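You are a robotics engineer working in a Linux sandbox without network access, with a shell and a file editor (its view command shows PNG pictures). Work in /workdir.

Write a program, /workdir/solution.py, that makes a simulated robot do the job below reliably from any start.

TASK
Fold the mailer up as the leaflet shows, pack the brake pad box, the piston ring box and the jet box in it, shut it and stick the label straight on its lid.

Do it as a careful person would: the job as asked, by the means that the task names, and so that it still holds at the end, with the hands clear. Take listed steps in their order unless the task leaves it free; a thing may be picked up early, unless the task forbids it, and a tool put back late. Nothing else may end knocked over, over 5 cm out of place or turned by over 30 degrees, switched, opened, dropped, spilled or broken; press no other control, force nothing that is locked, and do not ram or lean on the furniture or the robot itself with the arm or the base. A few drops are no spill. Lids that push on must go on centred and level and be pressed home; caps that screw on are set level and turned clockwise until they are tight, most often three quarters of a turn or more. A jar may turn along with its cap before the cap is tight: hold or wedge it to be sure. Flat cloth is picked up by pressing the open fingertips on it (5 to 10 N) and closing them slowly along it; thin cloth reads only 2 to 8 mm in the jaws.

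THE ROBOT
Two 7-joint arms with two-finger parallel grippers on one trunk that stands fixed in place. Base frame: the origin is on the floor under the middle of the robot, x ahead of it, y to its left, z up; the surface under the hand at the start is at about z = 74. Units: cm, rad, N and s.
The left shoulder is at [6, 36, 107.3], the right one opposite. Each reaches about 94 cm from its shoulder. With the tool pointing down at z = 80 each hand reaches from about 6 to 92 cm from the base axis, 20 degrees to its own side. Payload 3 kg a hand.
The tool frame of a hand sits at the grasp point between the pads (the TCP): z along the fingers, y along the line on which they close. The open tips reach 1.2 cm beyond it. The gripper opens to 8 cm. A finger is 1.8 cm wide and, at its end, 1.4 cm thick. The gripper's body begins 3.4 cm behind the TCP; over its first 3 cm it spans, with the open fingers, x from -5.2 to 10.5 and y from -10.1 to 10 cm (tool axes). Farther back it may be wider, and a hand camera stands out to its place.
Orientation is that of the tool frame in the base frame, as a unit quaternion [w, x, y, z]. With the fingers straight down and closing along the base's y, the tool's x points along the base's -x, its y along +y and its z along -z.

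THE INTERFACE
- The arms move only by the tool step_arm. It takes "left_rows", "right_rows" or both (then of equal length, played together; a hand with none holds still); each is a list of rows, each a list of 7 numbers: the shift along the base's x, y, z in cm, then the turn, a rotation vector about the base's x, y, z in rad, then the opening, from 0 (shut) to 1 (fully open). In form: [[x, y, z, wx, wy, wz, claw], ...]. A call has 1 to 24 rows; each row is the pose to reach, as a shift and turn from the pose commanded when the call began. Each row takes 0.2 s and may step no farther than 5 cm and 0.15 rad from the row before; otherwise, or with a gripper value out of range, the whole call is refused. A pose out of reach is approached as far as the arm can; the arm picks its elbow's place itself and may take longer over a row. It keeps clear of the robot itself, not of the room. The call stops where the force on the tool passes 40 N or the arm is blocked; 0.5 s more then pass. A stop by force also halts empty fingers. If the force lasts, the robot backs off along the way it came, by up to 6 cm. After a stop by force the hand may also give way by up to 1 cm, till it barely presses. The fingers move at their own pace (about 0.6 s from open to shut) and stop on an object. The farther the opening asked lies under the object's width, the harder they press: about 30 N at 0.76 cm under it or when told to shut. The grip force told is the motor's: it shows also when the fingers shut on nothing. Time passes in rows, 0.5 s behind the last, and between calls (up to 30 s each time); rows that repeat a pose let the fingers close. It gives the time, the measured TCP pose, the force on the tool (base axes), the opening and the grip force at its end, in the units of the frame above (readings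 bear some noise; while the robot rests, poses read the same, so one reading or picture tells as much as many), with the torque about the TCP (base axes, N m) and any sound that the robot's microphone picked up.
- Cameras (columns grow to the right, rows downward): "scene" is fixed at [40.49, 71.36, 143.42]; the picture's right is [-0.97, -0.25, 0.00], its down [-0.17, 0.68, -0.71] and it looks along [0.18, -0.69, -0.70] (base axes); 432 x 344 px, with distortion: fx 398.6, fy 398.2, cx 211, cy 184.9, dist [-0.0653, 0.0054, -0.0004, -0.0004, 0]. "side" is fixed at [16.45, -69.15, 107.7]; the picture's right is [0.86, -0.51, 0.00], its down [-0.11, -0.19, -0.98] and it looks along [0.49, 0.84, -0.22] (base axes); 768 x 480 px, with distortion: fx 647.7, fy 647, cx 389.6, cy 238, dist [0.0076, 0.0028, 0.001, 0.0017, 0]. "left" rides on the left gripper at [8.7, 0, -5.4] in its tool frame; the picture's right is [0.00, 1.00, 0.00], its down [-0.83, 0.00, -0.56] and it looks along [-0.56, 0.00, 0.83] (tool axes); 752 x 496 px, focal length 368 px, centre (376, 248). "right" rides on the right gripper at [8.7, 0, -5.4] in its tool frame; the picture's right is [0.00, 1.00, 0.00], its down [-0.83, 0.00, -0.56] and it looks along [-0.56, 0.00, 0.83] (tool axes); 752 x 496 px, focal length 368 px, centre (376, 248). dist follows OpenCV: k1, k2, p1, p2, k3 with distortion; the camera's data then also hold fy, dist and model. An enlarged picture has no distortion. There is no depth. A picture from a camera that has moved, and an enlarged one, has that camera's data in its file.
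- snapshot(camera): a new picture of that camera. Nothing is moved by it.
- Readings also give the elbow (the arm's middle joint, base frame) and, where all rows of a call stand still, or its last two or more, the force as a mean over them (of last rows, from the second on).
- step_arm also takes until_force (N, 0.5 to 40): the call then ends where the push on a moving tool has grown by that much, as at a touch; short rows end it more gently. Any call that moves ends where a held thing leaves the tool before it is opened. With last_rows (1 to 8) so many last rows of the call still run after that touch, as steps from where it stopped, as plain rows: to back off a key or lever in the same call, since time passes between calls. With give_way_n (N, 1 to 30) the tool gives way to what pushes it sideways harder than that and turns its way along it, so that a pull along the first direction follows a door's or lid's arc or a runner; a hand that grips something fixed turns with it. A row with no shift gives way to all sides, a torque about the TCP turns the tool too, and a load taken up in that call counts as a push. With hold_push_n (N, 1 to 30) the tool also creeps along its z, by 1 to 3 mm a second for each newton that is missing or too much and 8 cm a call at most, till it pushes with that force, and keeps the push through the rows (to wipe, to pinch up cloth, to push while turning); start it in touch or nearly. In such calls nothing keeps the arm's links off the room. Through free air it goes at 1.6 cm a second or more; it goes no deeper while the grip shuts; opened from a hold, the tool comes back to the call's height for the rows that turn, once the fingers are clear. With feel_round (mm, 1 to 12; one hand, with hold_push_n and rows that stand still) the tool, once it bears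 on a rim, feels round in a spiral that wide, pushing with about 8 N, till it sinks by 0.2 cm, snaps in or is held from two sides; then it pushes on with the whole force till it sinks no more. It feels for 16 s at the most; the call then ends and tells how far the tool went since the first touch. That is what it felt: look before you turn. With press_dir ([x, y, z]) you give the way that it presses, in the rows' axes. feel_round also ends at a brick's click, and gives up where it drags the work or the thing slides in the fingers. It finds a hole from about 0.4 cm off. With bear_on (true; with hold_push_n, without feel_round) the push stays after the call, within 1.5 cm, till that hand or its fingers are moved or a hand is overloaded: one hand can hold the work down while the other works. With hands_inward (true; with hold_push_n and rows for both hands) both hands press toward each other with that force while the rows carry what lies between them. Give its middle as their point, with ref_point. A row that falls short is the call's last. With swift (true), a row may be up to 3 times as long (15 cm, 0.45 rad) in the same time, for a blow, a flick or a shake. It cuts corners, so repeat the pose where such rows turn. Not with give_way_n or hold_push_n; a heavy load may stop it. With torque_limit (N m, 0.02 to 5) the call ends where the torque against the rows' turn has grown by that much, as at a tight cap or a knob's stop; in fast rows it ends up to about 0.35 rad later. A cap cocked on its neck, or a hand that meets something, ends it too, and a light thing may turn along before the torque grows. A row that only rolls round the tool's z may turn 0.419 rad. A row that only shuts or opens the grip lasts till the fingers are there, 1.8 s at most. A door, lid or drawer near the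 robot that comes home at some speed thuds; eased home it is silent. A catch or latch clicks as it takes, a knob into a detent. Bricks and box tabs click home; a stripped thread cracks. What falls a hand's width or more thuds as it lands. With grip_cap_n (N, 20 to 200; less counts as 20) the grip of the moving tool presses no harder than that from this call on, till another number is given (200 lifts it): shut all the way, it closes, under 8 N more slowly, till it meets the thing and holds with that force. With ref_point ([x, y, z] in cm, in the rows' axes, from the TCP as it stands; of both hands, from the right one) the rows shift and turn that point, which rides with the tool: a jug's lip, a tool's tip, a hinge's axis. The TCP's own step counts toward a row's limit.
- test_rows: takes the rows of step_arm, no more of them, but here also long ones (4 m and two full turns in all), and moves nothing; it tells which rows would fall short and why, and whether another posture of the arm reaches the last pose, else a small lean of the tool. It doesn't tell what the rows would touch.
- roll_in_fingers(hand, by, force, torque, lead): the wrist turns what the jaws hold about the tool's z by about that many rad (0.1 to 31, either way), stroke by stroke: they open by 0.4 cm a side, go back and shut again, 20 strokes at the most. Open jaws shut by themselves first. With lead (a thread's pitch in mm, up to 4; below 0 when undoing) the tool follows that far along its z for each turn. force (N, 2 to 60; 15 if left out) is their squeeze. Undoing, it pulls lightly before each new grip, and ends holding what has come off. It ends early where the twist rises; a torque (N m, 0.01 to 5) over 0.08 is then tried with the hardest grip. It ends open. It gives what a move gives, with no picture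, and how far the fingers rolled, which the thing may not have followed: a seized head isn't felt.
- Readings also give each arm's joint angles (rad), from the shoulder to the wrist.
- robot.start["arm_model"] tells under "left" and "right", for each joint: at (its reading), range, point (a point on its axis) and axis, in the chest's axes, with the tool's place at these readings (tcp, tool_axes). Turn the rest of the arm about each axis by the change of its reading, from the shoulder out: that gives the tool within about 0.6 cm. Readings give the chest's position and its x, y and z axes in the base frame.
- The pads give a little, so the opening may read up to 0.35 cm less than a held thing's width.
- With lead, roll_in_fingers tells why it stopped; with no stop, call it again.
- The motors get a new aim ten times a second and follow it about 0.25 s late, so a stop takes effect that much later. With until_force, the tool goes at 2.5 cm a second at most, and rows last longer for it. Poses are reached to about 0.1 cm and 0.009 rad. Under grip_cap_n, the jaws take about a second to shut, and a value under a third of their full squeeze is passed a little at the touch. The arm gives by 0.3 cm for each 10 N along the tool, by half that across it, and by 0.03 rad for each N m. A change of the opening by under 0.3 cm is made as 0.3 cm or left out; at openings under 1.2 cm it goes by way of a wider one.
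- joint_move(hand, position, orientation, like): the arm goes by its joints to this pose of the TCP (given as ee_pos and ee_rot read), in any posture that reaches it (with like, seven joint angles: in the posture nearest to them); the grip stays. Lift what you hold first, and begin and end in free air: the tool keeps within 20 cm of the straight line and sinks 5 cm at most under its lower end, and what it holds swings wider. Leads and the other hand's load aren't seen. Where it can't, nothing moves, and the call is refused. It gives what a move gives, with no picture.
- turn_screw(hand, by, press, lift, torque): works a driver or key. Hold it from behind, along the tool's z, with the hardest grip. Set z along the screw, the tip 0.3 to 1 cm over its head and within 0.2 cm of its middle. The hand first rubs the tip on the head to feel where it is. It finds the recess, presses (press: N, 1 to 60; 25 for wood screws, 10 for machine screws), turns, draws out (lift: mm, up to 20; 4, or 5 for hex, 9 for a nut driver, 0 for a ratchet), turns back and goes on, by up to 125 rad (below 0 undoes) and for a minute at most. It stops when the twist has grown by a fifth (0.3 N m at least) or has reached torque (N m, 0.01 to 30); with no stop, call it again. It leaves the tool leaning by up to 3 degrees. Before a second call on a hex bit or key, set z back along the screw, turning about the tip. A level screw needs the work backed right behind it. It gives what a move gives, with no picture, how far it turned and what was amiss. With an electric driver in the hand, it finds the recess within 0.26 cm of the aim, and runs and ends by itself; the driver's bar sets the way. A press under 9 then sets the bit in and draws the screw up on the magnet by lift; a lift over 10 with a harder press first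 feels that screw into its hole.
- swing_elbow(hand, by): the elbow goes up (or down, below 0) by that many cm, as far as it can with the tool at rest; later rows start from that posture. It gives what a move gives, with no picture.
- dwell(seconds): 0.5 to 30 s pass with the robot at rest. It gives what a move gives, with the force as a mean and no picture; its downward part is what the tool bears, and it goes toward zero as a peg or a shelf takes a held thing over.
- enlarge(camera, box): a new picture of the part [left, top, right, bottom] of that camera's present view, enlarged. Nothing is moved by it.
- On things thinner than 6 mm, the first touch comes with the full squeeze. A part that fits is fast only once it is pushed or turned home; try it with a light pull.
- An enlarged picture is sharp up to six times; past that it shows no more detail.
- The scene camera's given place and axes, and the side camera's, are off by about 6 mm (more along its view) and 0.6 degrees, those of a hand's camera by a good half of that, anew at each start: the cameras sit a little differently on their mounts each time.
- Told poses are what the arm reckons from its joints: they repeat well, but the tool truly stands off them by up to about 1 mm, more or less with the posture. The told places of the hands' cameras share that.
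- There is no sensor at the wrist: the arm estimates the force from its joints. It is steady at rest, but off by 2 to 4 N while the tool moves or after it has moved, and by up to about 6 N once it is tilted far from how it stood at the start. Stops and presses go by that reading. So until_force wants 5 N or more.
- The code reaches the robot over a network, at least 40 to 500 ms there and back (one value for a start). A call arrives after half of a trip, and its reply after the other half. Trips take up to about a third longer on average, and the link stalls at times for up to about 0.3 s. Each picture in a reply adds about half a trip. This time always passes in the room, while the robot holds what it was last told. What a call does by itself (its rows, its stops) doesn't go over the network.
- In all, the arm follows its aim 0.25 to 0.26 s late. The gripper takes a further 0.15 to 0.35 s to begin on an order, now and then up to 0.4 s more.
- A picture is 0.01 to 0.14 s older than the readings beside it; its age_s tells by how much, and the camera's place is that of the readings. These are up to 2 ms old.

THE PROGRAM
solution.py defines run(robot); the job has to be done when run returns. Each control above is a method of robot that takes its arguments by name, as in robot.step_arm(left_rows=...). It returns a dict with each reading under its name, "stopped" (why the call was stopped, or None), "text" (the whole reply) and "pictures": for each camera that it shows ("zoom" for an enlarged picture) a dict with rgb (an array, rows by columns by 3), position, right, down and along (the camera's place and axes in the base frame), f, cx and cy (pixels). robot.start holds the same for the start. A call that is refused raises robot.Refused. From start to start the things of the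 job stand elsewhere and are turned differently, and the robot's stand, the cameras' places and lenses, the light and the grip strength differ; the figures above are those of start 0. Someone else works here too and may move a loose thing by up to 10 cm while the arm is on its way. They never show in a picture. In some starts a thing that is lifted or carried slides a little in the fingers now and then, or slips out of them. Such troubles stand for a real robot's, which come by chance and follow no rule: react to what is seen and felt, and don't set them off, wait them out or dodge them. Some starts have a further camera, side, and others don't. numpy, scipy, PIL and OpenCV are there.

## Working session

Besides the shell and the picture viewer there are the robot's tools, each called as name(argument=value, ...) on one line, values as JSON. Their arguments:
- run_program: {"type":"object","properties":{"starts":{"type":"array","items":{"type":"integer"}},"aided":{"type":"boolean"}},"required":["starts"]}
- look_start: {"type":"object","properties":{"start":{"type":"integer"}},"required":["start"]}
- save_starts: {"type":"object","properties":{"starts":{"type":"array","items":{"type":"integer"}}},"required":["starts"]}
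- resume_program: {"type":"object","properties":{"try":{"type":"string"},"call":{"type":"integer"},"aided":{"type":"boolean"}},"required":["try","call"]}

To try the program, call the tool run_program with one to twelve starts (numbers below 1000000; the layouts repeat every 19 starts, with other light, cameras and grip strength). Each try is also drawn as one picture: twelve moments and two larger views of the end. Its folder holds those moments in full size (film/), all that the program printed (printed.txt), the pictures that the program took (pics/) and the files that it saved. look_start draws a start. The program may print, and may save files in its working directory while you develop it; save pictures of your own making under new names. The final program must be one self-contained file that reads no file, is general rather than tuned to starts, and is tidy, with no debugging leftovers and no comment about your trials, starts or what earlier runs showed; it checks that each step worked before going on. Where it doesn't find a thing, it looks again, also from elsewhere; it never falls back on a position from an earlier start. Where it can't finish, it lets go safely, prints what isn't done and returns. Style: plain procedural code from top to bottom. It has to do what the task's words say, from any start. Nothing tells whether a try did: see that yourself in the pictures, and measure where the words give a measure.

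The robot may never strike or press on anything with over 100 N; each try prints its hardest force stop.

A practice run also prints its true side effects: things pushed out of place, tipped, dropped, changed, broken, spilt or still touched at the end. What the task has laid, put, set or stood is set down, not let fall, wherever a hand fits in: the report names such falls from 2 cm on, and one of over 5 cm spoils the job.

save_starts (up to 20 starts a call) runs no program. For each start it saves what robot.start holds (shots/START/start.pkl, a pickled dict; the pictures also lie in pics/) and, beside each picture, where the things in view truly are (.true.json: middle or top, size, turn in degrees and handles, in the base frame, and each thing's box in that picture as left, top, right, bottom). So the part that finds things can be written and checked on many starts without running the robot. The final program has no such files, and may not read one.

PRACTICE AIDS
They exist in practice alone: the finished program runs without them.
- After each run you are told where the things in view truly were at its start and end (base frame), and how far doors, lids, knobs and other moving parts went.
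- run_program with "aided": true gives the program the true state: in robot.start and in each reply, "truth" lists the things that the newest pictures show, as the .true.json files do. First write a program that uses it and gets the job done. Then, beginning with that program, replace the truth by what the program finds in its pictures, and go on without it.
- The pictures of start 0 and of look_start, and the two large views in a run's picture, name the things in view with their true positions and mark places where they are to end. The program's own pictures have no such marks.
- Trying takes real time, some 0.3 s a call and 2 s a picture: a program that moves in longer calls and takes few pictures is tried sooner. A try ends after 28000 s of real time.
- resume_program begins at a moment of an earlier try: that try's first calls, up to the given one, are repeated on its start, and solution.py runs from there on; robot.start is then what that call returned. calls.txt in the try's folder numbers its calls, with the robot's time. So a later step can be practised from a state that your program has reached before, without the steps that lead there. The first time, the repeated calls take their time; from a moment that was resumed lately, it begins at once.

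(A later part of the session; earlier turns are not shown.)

```bash
cd /workdir && ls && wc -l src/*.py && cat build.py && cat src/a_geom.py src/b_vision.py
```

```text
build.py
chk.py
e1.py
geo.py
lay.pkl
lib0.py
mont.py
ortho.py
pics
runs
shots
solution.py
src
start0
summ.py
t_box.py
t_chk.py
t_col.py
t_draw.py
t_lay.py
t_leaf.py
t_leaf2.py
t_pack.py
t_shift.py
t_vis.py
v
vis0.py
  167 src/a_geom.py
  172 src/b_vision.py
   88 src/b_vision2.py
   99 src/c_motion.py
  361 src/d_fold.py
   69 src/e_pack.py
   12 src/x_exp.py
   72 src/z_dev.py
 1040 total
import sys,glob,pickle,base64,zlib
# usage: build.py "stage1;stage2" [try ck] [opts]
stages=sys.argv[1].split(';'); res=''; opts='{}'
rest=sys.argv[2:]
if rest and rest[-1].startswith('{'): opts=rest.pop()
if rest:
    raw=open(f'runs/{rest[0]}/ck_{rest[1]}.pkl','rb').read(); res=base64.b64encode(zlib.compress(raw)).decode(); print('resume',rest[0],'call',pickle.loads(raw)['n'])
src=''.join(open(f).read() for f in sorted(glob.glob('src/[a-x]_*.py')))+open('src/z_dev.py').read()
src+=f'\nSTAGES={stages!r}\nRESUME={res!r}\nOPTS={opts}\n'
compile(src,'solution.py','exec'); open('solution.py','w').write(src)
"""Fold a mailer from its flat blank, pack three boxes, shut it and label it."""
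import re

import cv2
import numpy as np
from scipy.optimize import least_squares
from scipy.signal import fftconvolve
from scipy.spatial.transform import Rotation

LEFT, RIGHT = 1, -1
NAME = {LEFT: "left", RIGHT: "right"}
X, Y, Z = np.eye(3)
CARD = 0.3
TIP = 1.2
FINGER = 1.4


# ---------------------------------------------------------------- geometry

def vec(*values):
    return np.array(values, float)


def unit(v):
    return np.asarray(v, float) / np.linalg.norm(v)


def sin(degrees):
    return np.sin(np.radians(degrees))


def cos(degrees):
    return np.cos(np.radians(degrees))


def wrap(degrees, period=360):
    return (degrees + period / 2) % period - period / 2


def pose(place=(0, 0, 0), rotation=np.eye(3)):
    frame = np.eye(4)
    frame[:3, :3], frame[:3, 3] = rotation, place
    return frame


def shift(x, y, z):
    return pose((x, y, z))


def turn(axis, degrees, point=(0, 0, 0)):
    """A turn about the axis through a point."""
    rotation = cv2.Rodrigues(unit(axis) * np.radians(degrees))[0]
    return pose(point - rotation @ point, rotation)


def upright(x, y, z, yaw):
    return shift(x, y, z) @ turn(Z, yaw)


def yaw_of(frame):
    return np.degrees(np.arctan2(frame[1, 0], frame[0, 0]))


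def inverse(frame):
    return pose(-frame[:3, :3].T @ frame[:3, 3], frame[:3, :3].T)


def apply(frame, points):
    return np.asarray(points, float) @ frame[:3, :3].T + frame[:3, 3]


def tool(place, fingers, camera):
    """A hand pose from the way its fingers point and the side its camera is on."""
    z = unit(fingers)
    x = unit(camera - z * (z @ camera))
    return pose(place, np.stack([x, np.cross(z, x), z], 1))


def difference(a, b):
    """The shift and the rotation vector that lead from pose a to pose b."""
    return b[:3, 3] - a[:3, 3], Rotation.from_matrix(b[:3, :3] @ a[:3, :3].T).as_rotvec()


def attitude(frame):
    """A hand's swing from straight down and its roll from having the camera toward the robot."""
    axis = np.cross(-Z, frame[:3, 2])
    swing = axis / (np.linalg.norm(axis) + 1e-9) * np.arccos(np.clip(-frame[2, 2], -1, 1))
    camera = cv2.Rodrigues(swing)[0].T @ frame[:3, 0]
    return vec(*swing[:2], np.arctan2(camera[1], -camera[0]))


def between(a, b, share):
    """A pose on the way from one hand pose to another; the wrist never rolls through its dead zone."""
    x, y, roll = attitude(a) + share * (attitude(b) - attitude(a))
    rotation = cv2.Rodrigues(vec(x, y, 0))[0] @ tool(Z, -Z, vec(-np.cos(roll), np.sin(roll), 0))[:3, :3]
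    return pose(a[:3, 3] + share * (b[:3, 3] - a[:3, 3]), rotation)


# ---------------------------------------------------------------- the mailer
# Its frame lies on the table under the middle of the base: x runs toward the
# lid, y to the left. Each panel has a parent, a point on its crease, the way it
# leads off from that crease, and its cut edges on the flat blank.

HALF_DEPTH, HALF_WIDTH = 6.13, 9.85
WALL, WALL_TOP, INNER_WALL = 7.07, 0.69, 6.84
EAR_Y, WING_Y = 9.5, 8.67
LID_X, FLAP_X = 13.24, 25.23


def make_panels():
    panels = {"base": (None, None, None, [])}

    def add(name, parent, crease, way, *edges):
        panels[name] = (parent, vec(*crease, CARD / 2), vec(*way, 0), [np.array(e, float) for e in edges])

    add("front", "base", (-HALF_DEPTH, 0), (-1, 0), [(-13.2, 9.5), (-13.2, 1.1)], [(-13.2, -1.1), (-13.2, -9.5)])
    add("back", "base", (HALF_DEPTH, 0), (1, 0))
    add("lid", "back", (LID_X, 0), (1, 0))
    corner = [(FLAP_X, 8.2), (29.7, 8.2), (30.7, 7.93), (31.43, 7.2), (31.7, 6.2)]
    add("flap", "lid", (FLAP_X, 0), (1, 0), [(x, -y) for x, y in corner] + corner[::-1])
    ear = [(13.05, 9.5), (12.87, 12.6), (11.5, 15.2), (6.8, 15.2)]
    wing = [(24.6, WING_Y), (22.42, 14.83), (18.5, 14.83), (16.4, 13.3), (14.8, 11.8), (13.98, 10.5), (13.58, 9.2)]
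    for side in (LEFT, RIGHT):
        def line(points, end=1):
            return [(end * x, side * y) for x, y in points][::side * end]

        add(("front ear", side), "front", (0, side * EAR_Y), (0, side), line(ear, -1))
        add(("back ear", side), "back", (0, side * EAR_Y), (0, side), line(ear))
        add(("wing", side), "lid", (0, side * WING_Y), (0, side), line(wing))
        outer = [(6.28, 15.2), (6.28, 16.92)]
        add(("outer", side), "base", (0, side * HALF_WIDTH), (0, side), line(outer), line(outer, -1))
        add(("top", side), ("outer", side), (0, side * 16.92), (0, side))
        add(("inner", side), ("top", side), (0, side * 17.61), (0, side),
            line([(5.9, 17.61), (5.6, 24.45), (4.6, 24.45)]), line([(1.9, 24.45), (-1.9, 24.45)]),
            line([(5.9, 17.61), (5.6, 24.45), (4.6, 24.45)], -1))
    return panels


PANELS = make_panels()


def panel_pose(name, folds):
    """Where a panel lies when the creases stand at the given angles."""
    parent, crease, way, _ = PANELS[name]
    if parent is None:
        return np.eye(4)
    above = panel_pose(parent, folds)
    return above @ turn(np.cross(way, Z), folds[name], crease) if folds.get(name) else above


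def edge_points(lines, height, spacing=0.5):
    """Points along lines that run anticlockwise round a shape, and their directions."""
    points, ways = [], []
    for line in lines:
        for a, b in zip(line[:-1], line[1:]):
            length = np.linalg.norm(b - a)
            count = max(1, int(length / spacing))
            points += [(*(a + (b - a) * (i + 0.5) / count), height) for i in range(count)]
            ways += [(*((b - a) / length), 0)] * count
    return np.array(points), np.array(ways)


BLANK_OUTLINE = edge_points([line for panel in PANELS.values() for line in panel[3]], CARD)


def side_outline(*sides):
    return edge_points([line for part in ("outer", "inner") for side in sides for line in PANELS[part, side][3]], CARD)


# ---------------------------------------------------------------- pictures

FINGER_ROW = 0.68
MOUNT_ERROR = vec(0.3, 0.3, 0.3, 0.006, 0.006, 0.006)
mount = {LEFT: np.zeros(6), RIGHT: np.zeros(6)}


def make_view(hand, picture):
    axes = np.stack([picture["right"], picture["down"], picture["along"]], 1).astype(float)
    rgb = np.asarray(picture["rgb"], np.float32)
    return {"hand": hand, "told": pose(picture["position"], axes), "f": picture["f"],
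            "centre": vec(picture["cx"], picture["cy"]) - 0.5, "rgb": rgb,
            "light": cv2.GaussianBlur(rgb @ np.float32([0.5, 0.4, 0.1]), (0, 0), 0.8) + 12}


def camera_pose(view, correction=None):
    correction = mount[view["hand"]] if correction is None else correction
    return view["told"] @ pose(correction[:3], cv2.Rodrigues(correction[3:])[0])


def project(view, points, correction=None):
    local = apply(inverse(camera_pose(view, correction)), points)
    return view["centre"] + view["f"] * local[..., :2] / np.maximum(local[..., 2:], 1e-3)


def in_sight(view, pixels, margin=3):
    """Which pixels lie in the picture and above the hand's own fingers."""
    rows, columns = view["light"].shape
    return ((pixels[..., 0] > margin) & (pixels[..., 0] < columns - 1 - margin)
            & (pixels[..., 1] > margin) & (pixels[..., 1] < rows * FINGER_ROW))


def sample(image, pixels):
    pixels = np.asarray(pixels, np.float32)
    return cv2.remap(image, pixels[..., 0], pixels[..., 1], cv2.INTER_LINEAR, borderMode=cv2.BORDER_REPLICATE)


def plan_view(view, layer, frame, xs, ys):
    """The picture laid out on a plane, rows along its x, and the part that was in sight."""
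    grid = np.stack([*np.meshgrid(xs, ys, indexing="ij"), np.zeros((len(xs), len(ys)))], -1)
    pixels = project(view, apply(frame, grid))
    return sample(view[layer], pixels), in_sight(view, pixels)


def find_steps(view, pixels, normals, reach, either_way):
    """For each point, the way along its normal to the clearest step down in light, and that step."""
    offsets = np.arange(-reach - 1, reach + 1.01, 0.5)
    profile = sample(view["light"], pixels[:, None] + offsets[:, None] * normals[:, None])
    drop = (profile[:, :-4] - profile[:, 4:]) / profile.mean(1, keepdims=True)
    drop = np.where(either_way[:, None], np.abs(drop), drop)
    offsets = offsets[2:-2]
    best = (drop * (1 - 0.5 * (offsets / reach) ** 2)).argmax(1).clip(1, len(offsets) - 2)
    low, peak, high = (drop[np.arange(len(best)), best + k] for k in (-1, 0, 1))
    fine = (0.5 * (low - high) / np.minimum(low - 2 * peak + high, -1e-6)).clip(-1, 1)
    return offsets[best] + 0.5 * fine, peak


def fit_edges(views, model, guess, spread, reaches=(12, 8, 5, 3, 2), step=0.12):
    """Fit numbers to the edges in pictures.

    model(numbers, view) gives pixels on the edges, pixels a little farther along them, and which
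    of them may be darker inside than outside. Returns the numbers and the share of edges found.
    """
    guess, spread = np.array(guess, float), np.array(spread, float)
    numbers, share = guess.copy(), 0.0
    for reach in reaches:
        slopes, misses, weights = [], [], []
        for view in views:
            pixels, ahead, either_way = model(numbers, view)
            keep = in_sight(view, pixels, reach)
            if not keep.any():
                continue
            along = (ahead - pixels)[keep]
            normals = along[:, ::-1] * (-1, 1) / (np.linalg.norm(along, axis=1, keepdims=True) + 1e-9)
            miss, drop = find_steps(view, pixels[keep], normals, reach, either_way[keep])
            nudged = [model(numbers + 0.01 * nudge, view)[0] - pixels for nudge in np.diag(spread)]
            slopes.append(np.stack([100 * (n[keep] * normals).sum(1) for n in nudged], 1))
            misses.append(miss)
            weights.append(np.clip(drop / step, 0, 1) ** 2)
        if not slopes:
            return numbers, 0.0
        slope, miss, weight = np.vstack(slopes), np.concatenate(misses), np.concatenate(weights)
        change, rest = np.zeros(len(guess)), miss
        for scale in (reach, reach / 2, reach / 3, reach / 4):
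            trust = 0.5 * weight / (1 + (rest / scale) ** 2) ** 2
            change = np.linalg.solve(slope.T @ (slope * trust[:, None]) + np.eye(len(guess)),
                                     slope.T @ (trust * miss) - (numbers - guess) / spread)
            rest = miss - slope @ change
        numbers = numbers + change * spread
        share = float(np.mean((np.abs(rest) < 1.2) & (weight > 0.5)))
    return numbers, share


def outline_pixels(view, frame, outline, correction=None):
    """An outline of card as the camera sees it: where a cut edge faces the camera, the middle of it."""
    points, ways = outline
    eye = apply(inverse(frame), view["told"][:3, 3])
    facing = (np.cross(ways, Z) * (eye - points)).sum(1) > 0
    points = points - np.outer(facing, Z) * np.minimum(points[:, 2:], CARD) / 2
    return (project(view, apply(frame, points), correction), project(view, apply(frame, points + 0.1 * ways), correction),
            np.zeros(len(points), bool))


def search_outline(views, outline, level, window, cell, yaws):
    """Slide and turn the outline of a light shape over the pictures; the best place and its score."""
    points, ways = outline
    xs, ys = (np.arange(low, high, cell) for low, high in window)
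    slope, count = np.zeros((2, len(xs), len(ys))), np.full((len(xs), len(ys)), 1e-6)
    for view in views:
        light, seen = plan_view(view, "light", shift(0, 0, level + points[0, 2]), xs, ys)
        gradient = np.array(np.gradient(cv2.GaussianBlur(np.log(light), (0, 0), 1.5)))
        slope += seen * gradient / (np.hypot(*gradient) + 0.04)
        count += seen
    slope /= count
    best, radius = (-1.0, None), int(np.linalg.norm(points, axis=1).max() / cell) + 1
    for yaw in yaws:
        cells = np.round(apply(turn(Z, yaw), points)[:, :2] / cell).astype(int)
        inward = apply(turn(Z, yaw + 90), ways)
        score = 0
        for axis in (0, 1):
            kernel = np.zeros((2 * radius + 1, 2 * radius + 1))
            np.add.at(kernel, (radius - cells[:, 0], radius - cells[:, 1]), inward[:, axis] / len(points))
            score = score + fftconvolve(slope[axis], kernel, "same")
        i, j = np.unravel_index(score.argmax(), score.shape)
        if score[i, j] > best[0]:
            best = (score[i, j], upright(xs[i], ys[j], level, yaw))
    return best[1], best[0]


def fit_flat(views, frame, outline, reaches=(16, 12, 8, 5, 3, 2)):
    """Fit the place of a thing to the outline of parts that lie flat."""
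    def model(n, view):
        return outline_pixels(view, frame @ upright(n[0], n[1], 0, n[2]), outline)

    n, share = fit_edges(views, model, (0, 0, 0), (3, 3, 6), reaches)
    return frame @ upright(n[0], n[1], 0, n[2]), share


def calibrate(views, frame):
    """Fit the blank together with the way the two hand cameras really sit."""
    def model(n, view):
        correction = n[4:10] if view["hand"] == LEFT else n[10:]
        return outline_pixels(view, frame @ upright(*n[:4]), BLANK_OUTLINE, correction)

    n, share = fit_edges(views, model, np.zeros(16), [2, 2, 0.1, 4, *MOUNT_ERROR, *MOUNT_ERROR], (14, 10, 6, 4, 3, 2))
    mount[LEFT], mount[RIGHT] = n[4:10], n[10:]
    return frame @ upright(*n[:4]), share


def find_table_edge(views, frame):
    """The table's front edge as a frame on it, x pointing over the table: wood is browner than the floor."""
    xs, ys = np.arange(10, frame[0, 3] + 2, 0.1), frame[1, 3] + np.arange(-34, 34, 0.5)
    rise, count = np.zeros((len(xs) - 8, len(ys))), np.full((len(xs) - 8, len(ys)), 1e-6)
    grid = np.stack([*np.meshgrid(xs, ys, indexing="ij"), np.zeros((len(xs), len(ys)))], -1)
    local = apply(inverse(frame), grid)
    bare = (np.abs(local[..., 1]) > 16) & (local[..., 0] < -7) | (np.abs(local[..., 1]) > 25.5) | (local[..., 0] < -14)
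    for view in views:
        rgb, seen = plan_view(view, "rgb", shift(0, 0, frame[2, 3]), xs, ys)
        brown = cv2.GaussianBlur(np.log((rgb[..., 0] + 8) / (rgb[..., 2] + 8)), (0, 0), 1.5)
        valid = (seen & bare)[8:] & (seen & bare)[:-8]
        rise += valid * np.clip(brown[8:] - brown[:-8], -0.4, 0.4)
        count += valid
    rise /= count
    best = (-1.0, None)
    for yaw in np.arange(-20, 20.1, 0.5):
        rows = np.arange(len(rise))[:, None] - np.round((ys - frame[1, 3]) * np.tan(np.radians(yaw)) / 0.1).astype(int)
        score = (rise[rows.clip(0, len(rise) - 1), np.arange(len(ys))]).mean(1)
        if score.max() > best[0]:
            best = (score.max(), upright(xs[score.argmax() + 4], frame[1, 3], frame[2, 3], yaw))
    return best[1], best[0]
```

```bash
cd /workdir && cat src/b_vision2.py src/c_motion.py src/e_pack.py
```

```text
CARTONS = {"brake pad box": (7.8, 5.0, 1.8), "jet box": (4.2, 6.6, 1.7), "piston ring box": (5.2, 5.2, 1.6)}
LABEL = (8.5, 6.0, 0.0)
FEEDER_TOP = 7.5


def corners(size):
    return np.array([(x * size[0] / 2, y * size[1] / 2, z * size[2])
                     for z in (0, 1) for x, y in ((-1, -1), (1, -1), (1, 1), (-1, 1))])


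def on_level(view, pixels, height):
    """The points at this height that these pixels show."""
    camera = camera_pose(view)
    pixels = np.asarray(pixels, float)
    rays = np.concatenate([(pixels - view["centre"]) / view["f"], np.ones_like(pixels[..., :1])], -1) @ camera[:3, :3].T
    return camera[:3, 3] + rays * (height - camera[2, 3]) / np.minimum(rays[..., 2:], -1e-3)


def colours(view, wood):
    """How much redder than green, greener than blue and brighter than the table's wood each pixel is."""
    red, green, blue = np.moveaxis(np.log((cv2.GaussianBlur(view["rgb"], (0, 0), 0.9) + 4) / (wood + 4)), -1, 0)
    return red - green, green - blue, green


def wood_colour(view):
    red, green, blue = np.moveaxis(cv2.GaussianBlur(view["rgb"], (0, 0), 2) + 1, -1, 0)
    brown = (red > 1.05 * green) & (red < 1.6 * green) & (green > 1.25 * blue)
    brown[int(FINGER_ROW * len(brown)):] = False
    if brown.sum() < 500:
        return np.median(view["rgb"], (0, 1))
    darker = brown & (green < 1.35 * np.percentile(green[brown], 15))
    return np.median(view["rgb"][darker], 0)


def disc(pixels):
    return cv2.getStructuringElement(cv2.MORPH_ELLIPSE, (2 * int(pixels / 2) + 1,) * 2)


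def colour_mask(view, name, scale):
    redder, greener, brighter = colours(view, wood_colour(view))
    if name == "brake pad box":
        return (redder > 0.32) & (greener < -0.1)
    if name == "jet box":
        return (greener > 0.4) & (brighter > 0) & (redder < 0.2)
    deep = cv2.morphologyEx(np.uint8(redder + greener < -1.15), cv2.MORPH_OPEN, disc(3))
    return (redder + greener < -0.8) & (cv2.dilate(deep, disc(5 * scale)) > 0)


def fit_block(view, blob, size, level):
    """Fit a block that stands at this level to the outline of a blob; its frame and the misfit in cm."""
    ways = np.array([(cos(a), sin(a)) for a in range(0, 360, 10)])
    reach = (blob @ ways.T).max(0)
    middle = on_level(view, (blob.max(0) + blob.min(0)) / 2, level + size[2] / 2)
    scale = view["f"] / np.linalg.norm(middle - view["told"][:3, 3])

    def misses(n):
        pixels = project(view, apply(upright(n[0], n[1], level, n[2]), corners(size)))
        return np.append((pixels @ ways.T).max(0) + n[3] - reach, n[3])

    best = min((least_squares(misses, (*middle[:2], yaw, 0), loss="soft_l1", x_scale=(1, 1, 10, 1), max_nfev=25)
                for yaw in (-60, 0, 60)), key=lambda fit: fit.cost)
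    return upright(*best.x[:2], level, wrap(best.x[2], 180)), np.sqrt(np.mean(best.fun ** 2)) / scale


def find_block(view, name, size, level, wanted=lambda place: True):
    """The frame of the thing of this name in a picture and its misfit, or None."""
    scale = view["f"] / (view["told"][2, 3] - level)
    mask = cv2.medianBlur(np.uint8(colour_mask(view, name, scale)), 3)
    mask = cv2.morphologyEx(mask, cv2.MORPH_CLOSE, disc(0.7 * scale))
    found = []
    for line in cv2.findContours(mask, cv2.RETR_EXTERNAL, cv2.CHAIN_APPROX_NONE)[0]:
        blob = cv2.convexHull(line)[:, 0].astype(float)
        flat = on_level(view, blob, level + size[2])
        if len(blob) > 3 and 0.6 < cv2.contourArea(np.float32(flat[:, :2])) / (size[0] * size[1]) < 2.5 and wanted(flat.mean(0)):
            found.append(fit_block(view, blob, size, level))
    return min(found, key=lambda fit: fit[1], default=None)


LABEL_OUTLINE = edge_points([corners(LABEL)[[0, 1, 2, 3, 0], :2]], 0.0, 0.25)


def find_label(view, level, window, yaws=range(-60, 61, 4)):
    """The frame of the label at this level, x along it, and the share of its outline that was found."""
    frame, _ = search_outline([view], LABEL_OUTLINE, level, window, 0.2, yaws)
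    frame, share = fit_flat([view], frame, LABEL_OUTLINE, (4, 3, 2))
    return frame, share * in_sight(view, project(view, apply(frame, LABEL_OUTLINE[0]))).mean()


# ---------------------------------------------------------------- moving

class Failed(Exception):
    """A step could not be finished."""


state = {}
aim, jaws = {}, {}


def measured(hand):
    w, x, y, z = state["reply"][NAME[hand] + "_ee_rot"]
    return pose(state["reply"][NAME[hand] + "_ee_pos"], Rotation.from_quat([x, y, z, w]).as_matrix())


def opening(hand):
    return state["reply"][NAME[hand] + "_opening"]


def force(hand):
    return np.array(state["reply"][NAME[hand] + "_contact_force"], float)


def begin(robot):
    state.update(robot=robot, reply=robot.dwell(seconds=0.5), sounds="")
    for hand in (LEFT, RIGHT):
        aim[hand], jaws[hand] = measured(hand), min(8.0, opening(hand))


def wait(seconds):
    state["reply"] = state["robot"].dwell(seconds=seconds)


def plan_rows(ways, step, spin):
    """Cut the hands' ways, lists of poses or of (pose, jaw width), into equally many short rows."""
    stops = {}
    for hand, way in ways.items():
        stops[hand] = [(aim[hand], jaws[hand])]
        for stop in way if isinstance(way, list) else [way]:
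            target, width = stop if isinstance(stop, tuple) else (stop, stops[hand][-1][1])
            stops[hand].append((stops[hand][-1][0] if target is None else target, width))
    longest = max(map(len, stops.values()))
    rows = {hand: [] for hand in ways}
    for i in range(1, longest):
        legs = {hand: (way[min(i, len(way)) - 1], way[min(i, len(way) - 1)]) for hand, way in stops.items()}
        sizes = [4 * np.linalg.norm(difference(between(a[0], b[0], k / 4), between(a[0], b[0], (k + 1) / 4)), axis=1)
                 / (step, spin) for a, b in legs.values() for k in range(4)]
        count = max(1, int(np.ceil(np.max(sizes) - 1e-6)))
        for hand, (a, b) in legs.items():
            rows[hand] += [(between(a[0], b[0], (k + 1) / count), b[1]) for k in range(count)]
    return rows


def relative_rows(hand, rows):
    return [[*map(float, np.concatenate(difference(aim[hand], target))), float(np.clip(width / 8, 0, 1))]
            for target, width in rows]


def move(ways, step=4.0, spin=0.13, slack=1.2, carrying=False, **options):
    """Move one hand or both along their ways. False where something stopped them or they fell short."""
    rows = plan_rows(ways, step, spin)
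    total, done = len(next(iter(rows.values()))), 0
    while done < total:
        part = {hand: rows[hand][done:done + min(24, int(2.6 / spin))] for hand in rows}
        reply = state["reply"] = state["robot"].step_arm(
            **{NAME[hand] + "_rows": relative_rows(hand, part[hand]) for hand in part}, **options)
        state["sounds"] += reply["text"]
        stopped = reply["stopped"] or ""
        row = re.search(r"row (\d+)", stopped)
        count = min(int(row.group(1)) if row else 24, len(next(iter(part.values()))))
        short = False
        for hand in part:
            aim[hand], jaws[hand] = part[hand][count - 1]
            off, askew = np.linalg.norm(difference(aim[hand], measured(hand)), axis=1)
            if stopped or off > slack or askew > slack / 10:
                aim[hand], short = measured(hand), True
        if short and (carrying or "held thing" not in stopped):
            return False
        done += count
        if short:
            rows = {hand: rows[hand][:done] + bridge + rows[hand][done:]
                    for hand, bridge in plan_rows({hand: part[hand][count - 1] for hand in part}, step, spin).items()}
            total = len(next(iter(rows.values())))
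    return True


def go(ways, **options):
    if not move(ways, **options):
        raise Failed("a hand could not go its way")


def set_jaws(hand, width, **options):
    move({hand: [(None, width)] * 2}, **options)


def look(hand):
    return make_view(hand, state["robot"].snapshot(camera=NAME[hand])["pictures"][NAME[hand]])


# ---------------------------------------------------------------- packing

# Where each box goes on the mailer's floor, and how far in front of its middle it is gripped.
SLOTS = {"brake pad box": (0.3, 3.55, 0.0), "jet box": (-2.6, -2.75, 0.0), "piston ring box": (2.5, -2.9, 1.6)}
RIM = 7.47


def hand_blocks(width):
    """The hand as blocks in its own frame, each as lows and highs."""
    half = width / 2
    blocks = [((-2.1, -10.1, -5), (2.1, 10.1, -3.4)), ((-3.2, -10.1, -10), (3.2, 10.1, -5)), ((3, -2.2, -9.5), (10.5, 2.2, -3.5)),
              ((-5.2, -1.7, -8.5), (0, 1.7, -4.5)), ((-5, -5, -28), (5, 5, -10))]
    for side in (1, -1):
        blocks += [((-0.9, side * half, -1.2), (0.9, side * (half + FINGER), TIP)),
                   ((-1, side * half, -3.4), (1, side * (half + 2.4), -1.2))]
    return np.sort(np.array(blocks, float), 1)


def clearance(frame, width, points):
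    blocks = hand_blocks(width)
    outside = np.abs(apply(inverse(frame), points)[:, None] - blocks.mean(1)) - (blocks[:, 1] - blocks[:, 0]) / 2
    return float((np.linalg.norm(outside.clip(0), axis=2) + outside.max(2).clip(None, 0)).min())


def filled(frame, low, high, spacing=0.7):
    axes = [np.linspace(a, b, int((b - a) / spacing) + 2) for a, b in zip(low, high)]
    return apply(frame, np.stack(np.meshgrid(*axes), -1).reshape(-1, 3))


def leaflet_points(view, boxes):
    """Points in the leaflet, which shows as a large pale patch at the back and leans away from its foot."""
    level, cell = job["box"][2, 3], 0.5
    xs, ys = job["edge"][0, 3] + np.arange(30, 62, cell), np.arange(-20, 60, cell)
    redder, greener, brighter = colours(view, wood_colour(view))
    pale, seen = plan_view({**view, "pale": np.float32((redder + greener < -0.2) & (brighter > 0.6))}, "pale", shift(0, 0, level), xs, ys)
    count, parts, sizes, _ = cv2.connectedComponentsWithStats(np.uint8(seen & (pale > 0.5)))
    wide = [k for k in range(1, count) if sizes[k, cv2.CC_STAT_WIDTH] * cell > 14]
    rows, columns = np.nonzero(np.isin(parts, wide))
    feet = [(xs[rows[columns == column].min()], ys[column]) for column in np.unique(columns)]
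    points = [(x + 0.25 * height + back, y, level + height) for x, y in feet for height in range(1, 30, 2) for back in (0, 2, 4)]
    return np.array(points).reshape(-1, 3)


def obstacles(name, boxes, leaflet):
    points = [leaflet, filled(job["box"], (-6.3, -10, 0), (6.3, 10, RIM), 1.2), filled(job["box"], (5.5, -14.9, 7), (8.5, 14.9, 26), 1.2)]
    return np.vstack(points + [filled(frame, *corners(CARTONS[other])[[0, 6]]) for other, frame in boxes.items() if other != name])


def carton_grip(name, frame):
    """The hand on a box, so high that the box hangs well below the fingertips."""
    return frame @ tool((-SLOTS[name][2], 0, CARTONS[name][2] - 0.85 + TIP), -Z, -X)


def open_for(name):
    return CARTONS[name][1] + 1.2


def best_grip(name, boxes, leaflet):
    """Of the ways round in which a box fits its slot, the one that leaves the hand most room."""
    points, choices = obstacles(name, boxes, leaflet), []
    for angle in range(0, 360, 90 if CARTONS[name][0] == CARTONS[name][1] else 180):
        frame = boxes[name] @ turn(Z, angle)
        roll = np.degrees(attitude(carton_grip(name, frame))[2])
        room = min(clearance(shift(0, 0, up) @ carton_grip(name, frame), open_for(name), points) for up in (0, 4, 8))
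        if -100 < roll < 160:
            choices.append((min(room, 1.2) - abs(roll) / 900, frame))
    return max(choices, key=lambda choice: choice[0])
```

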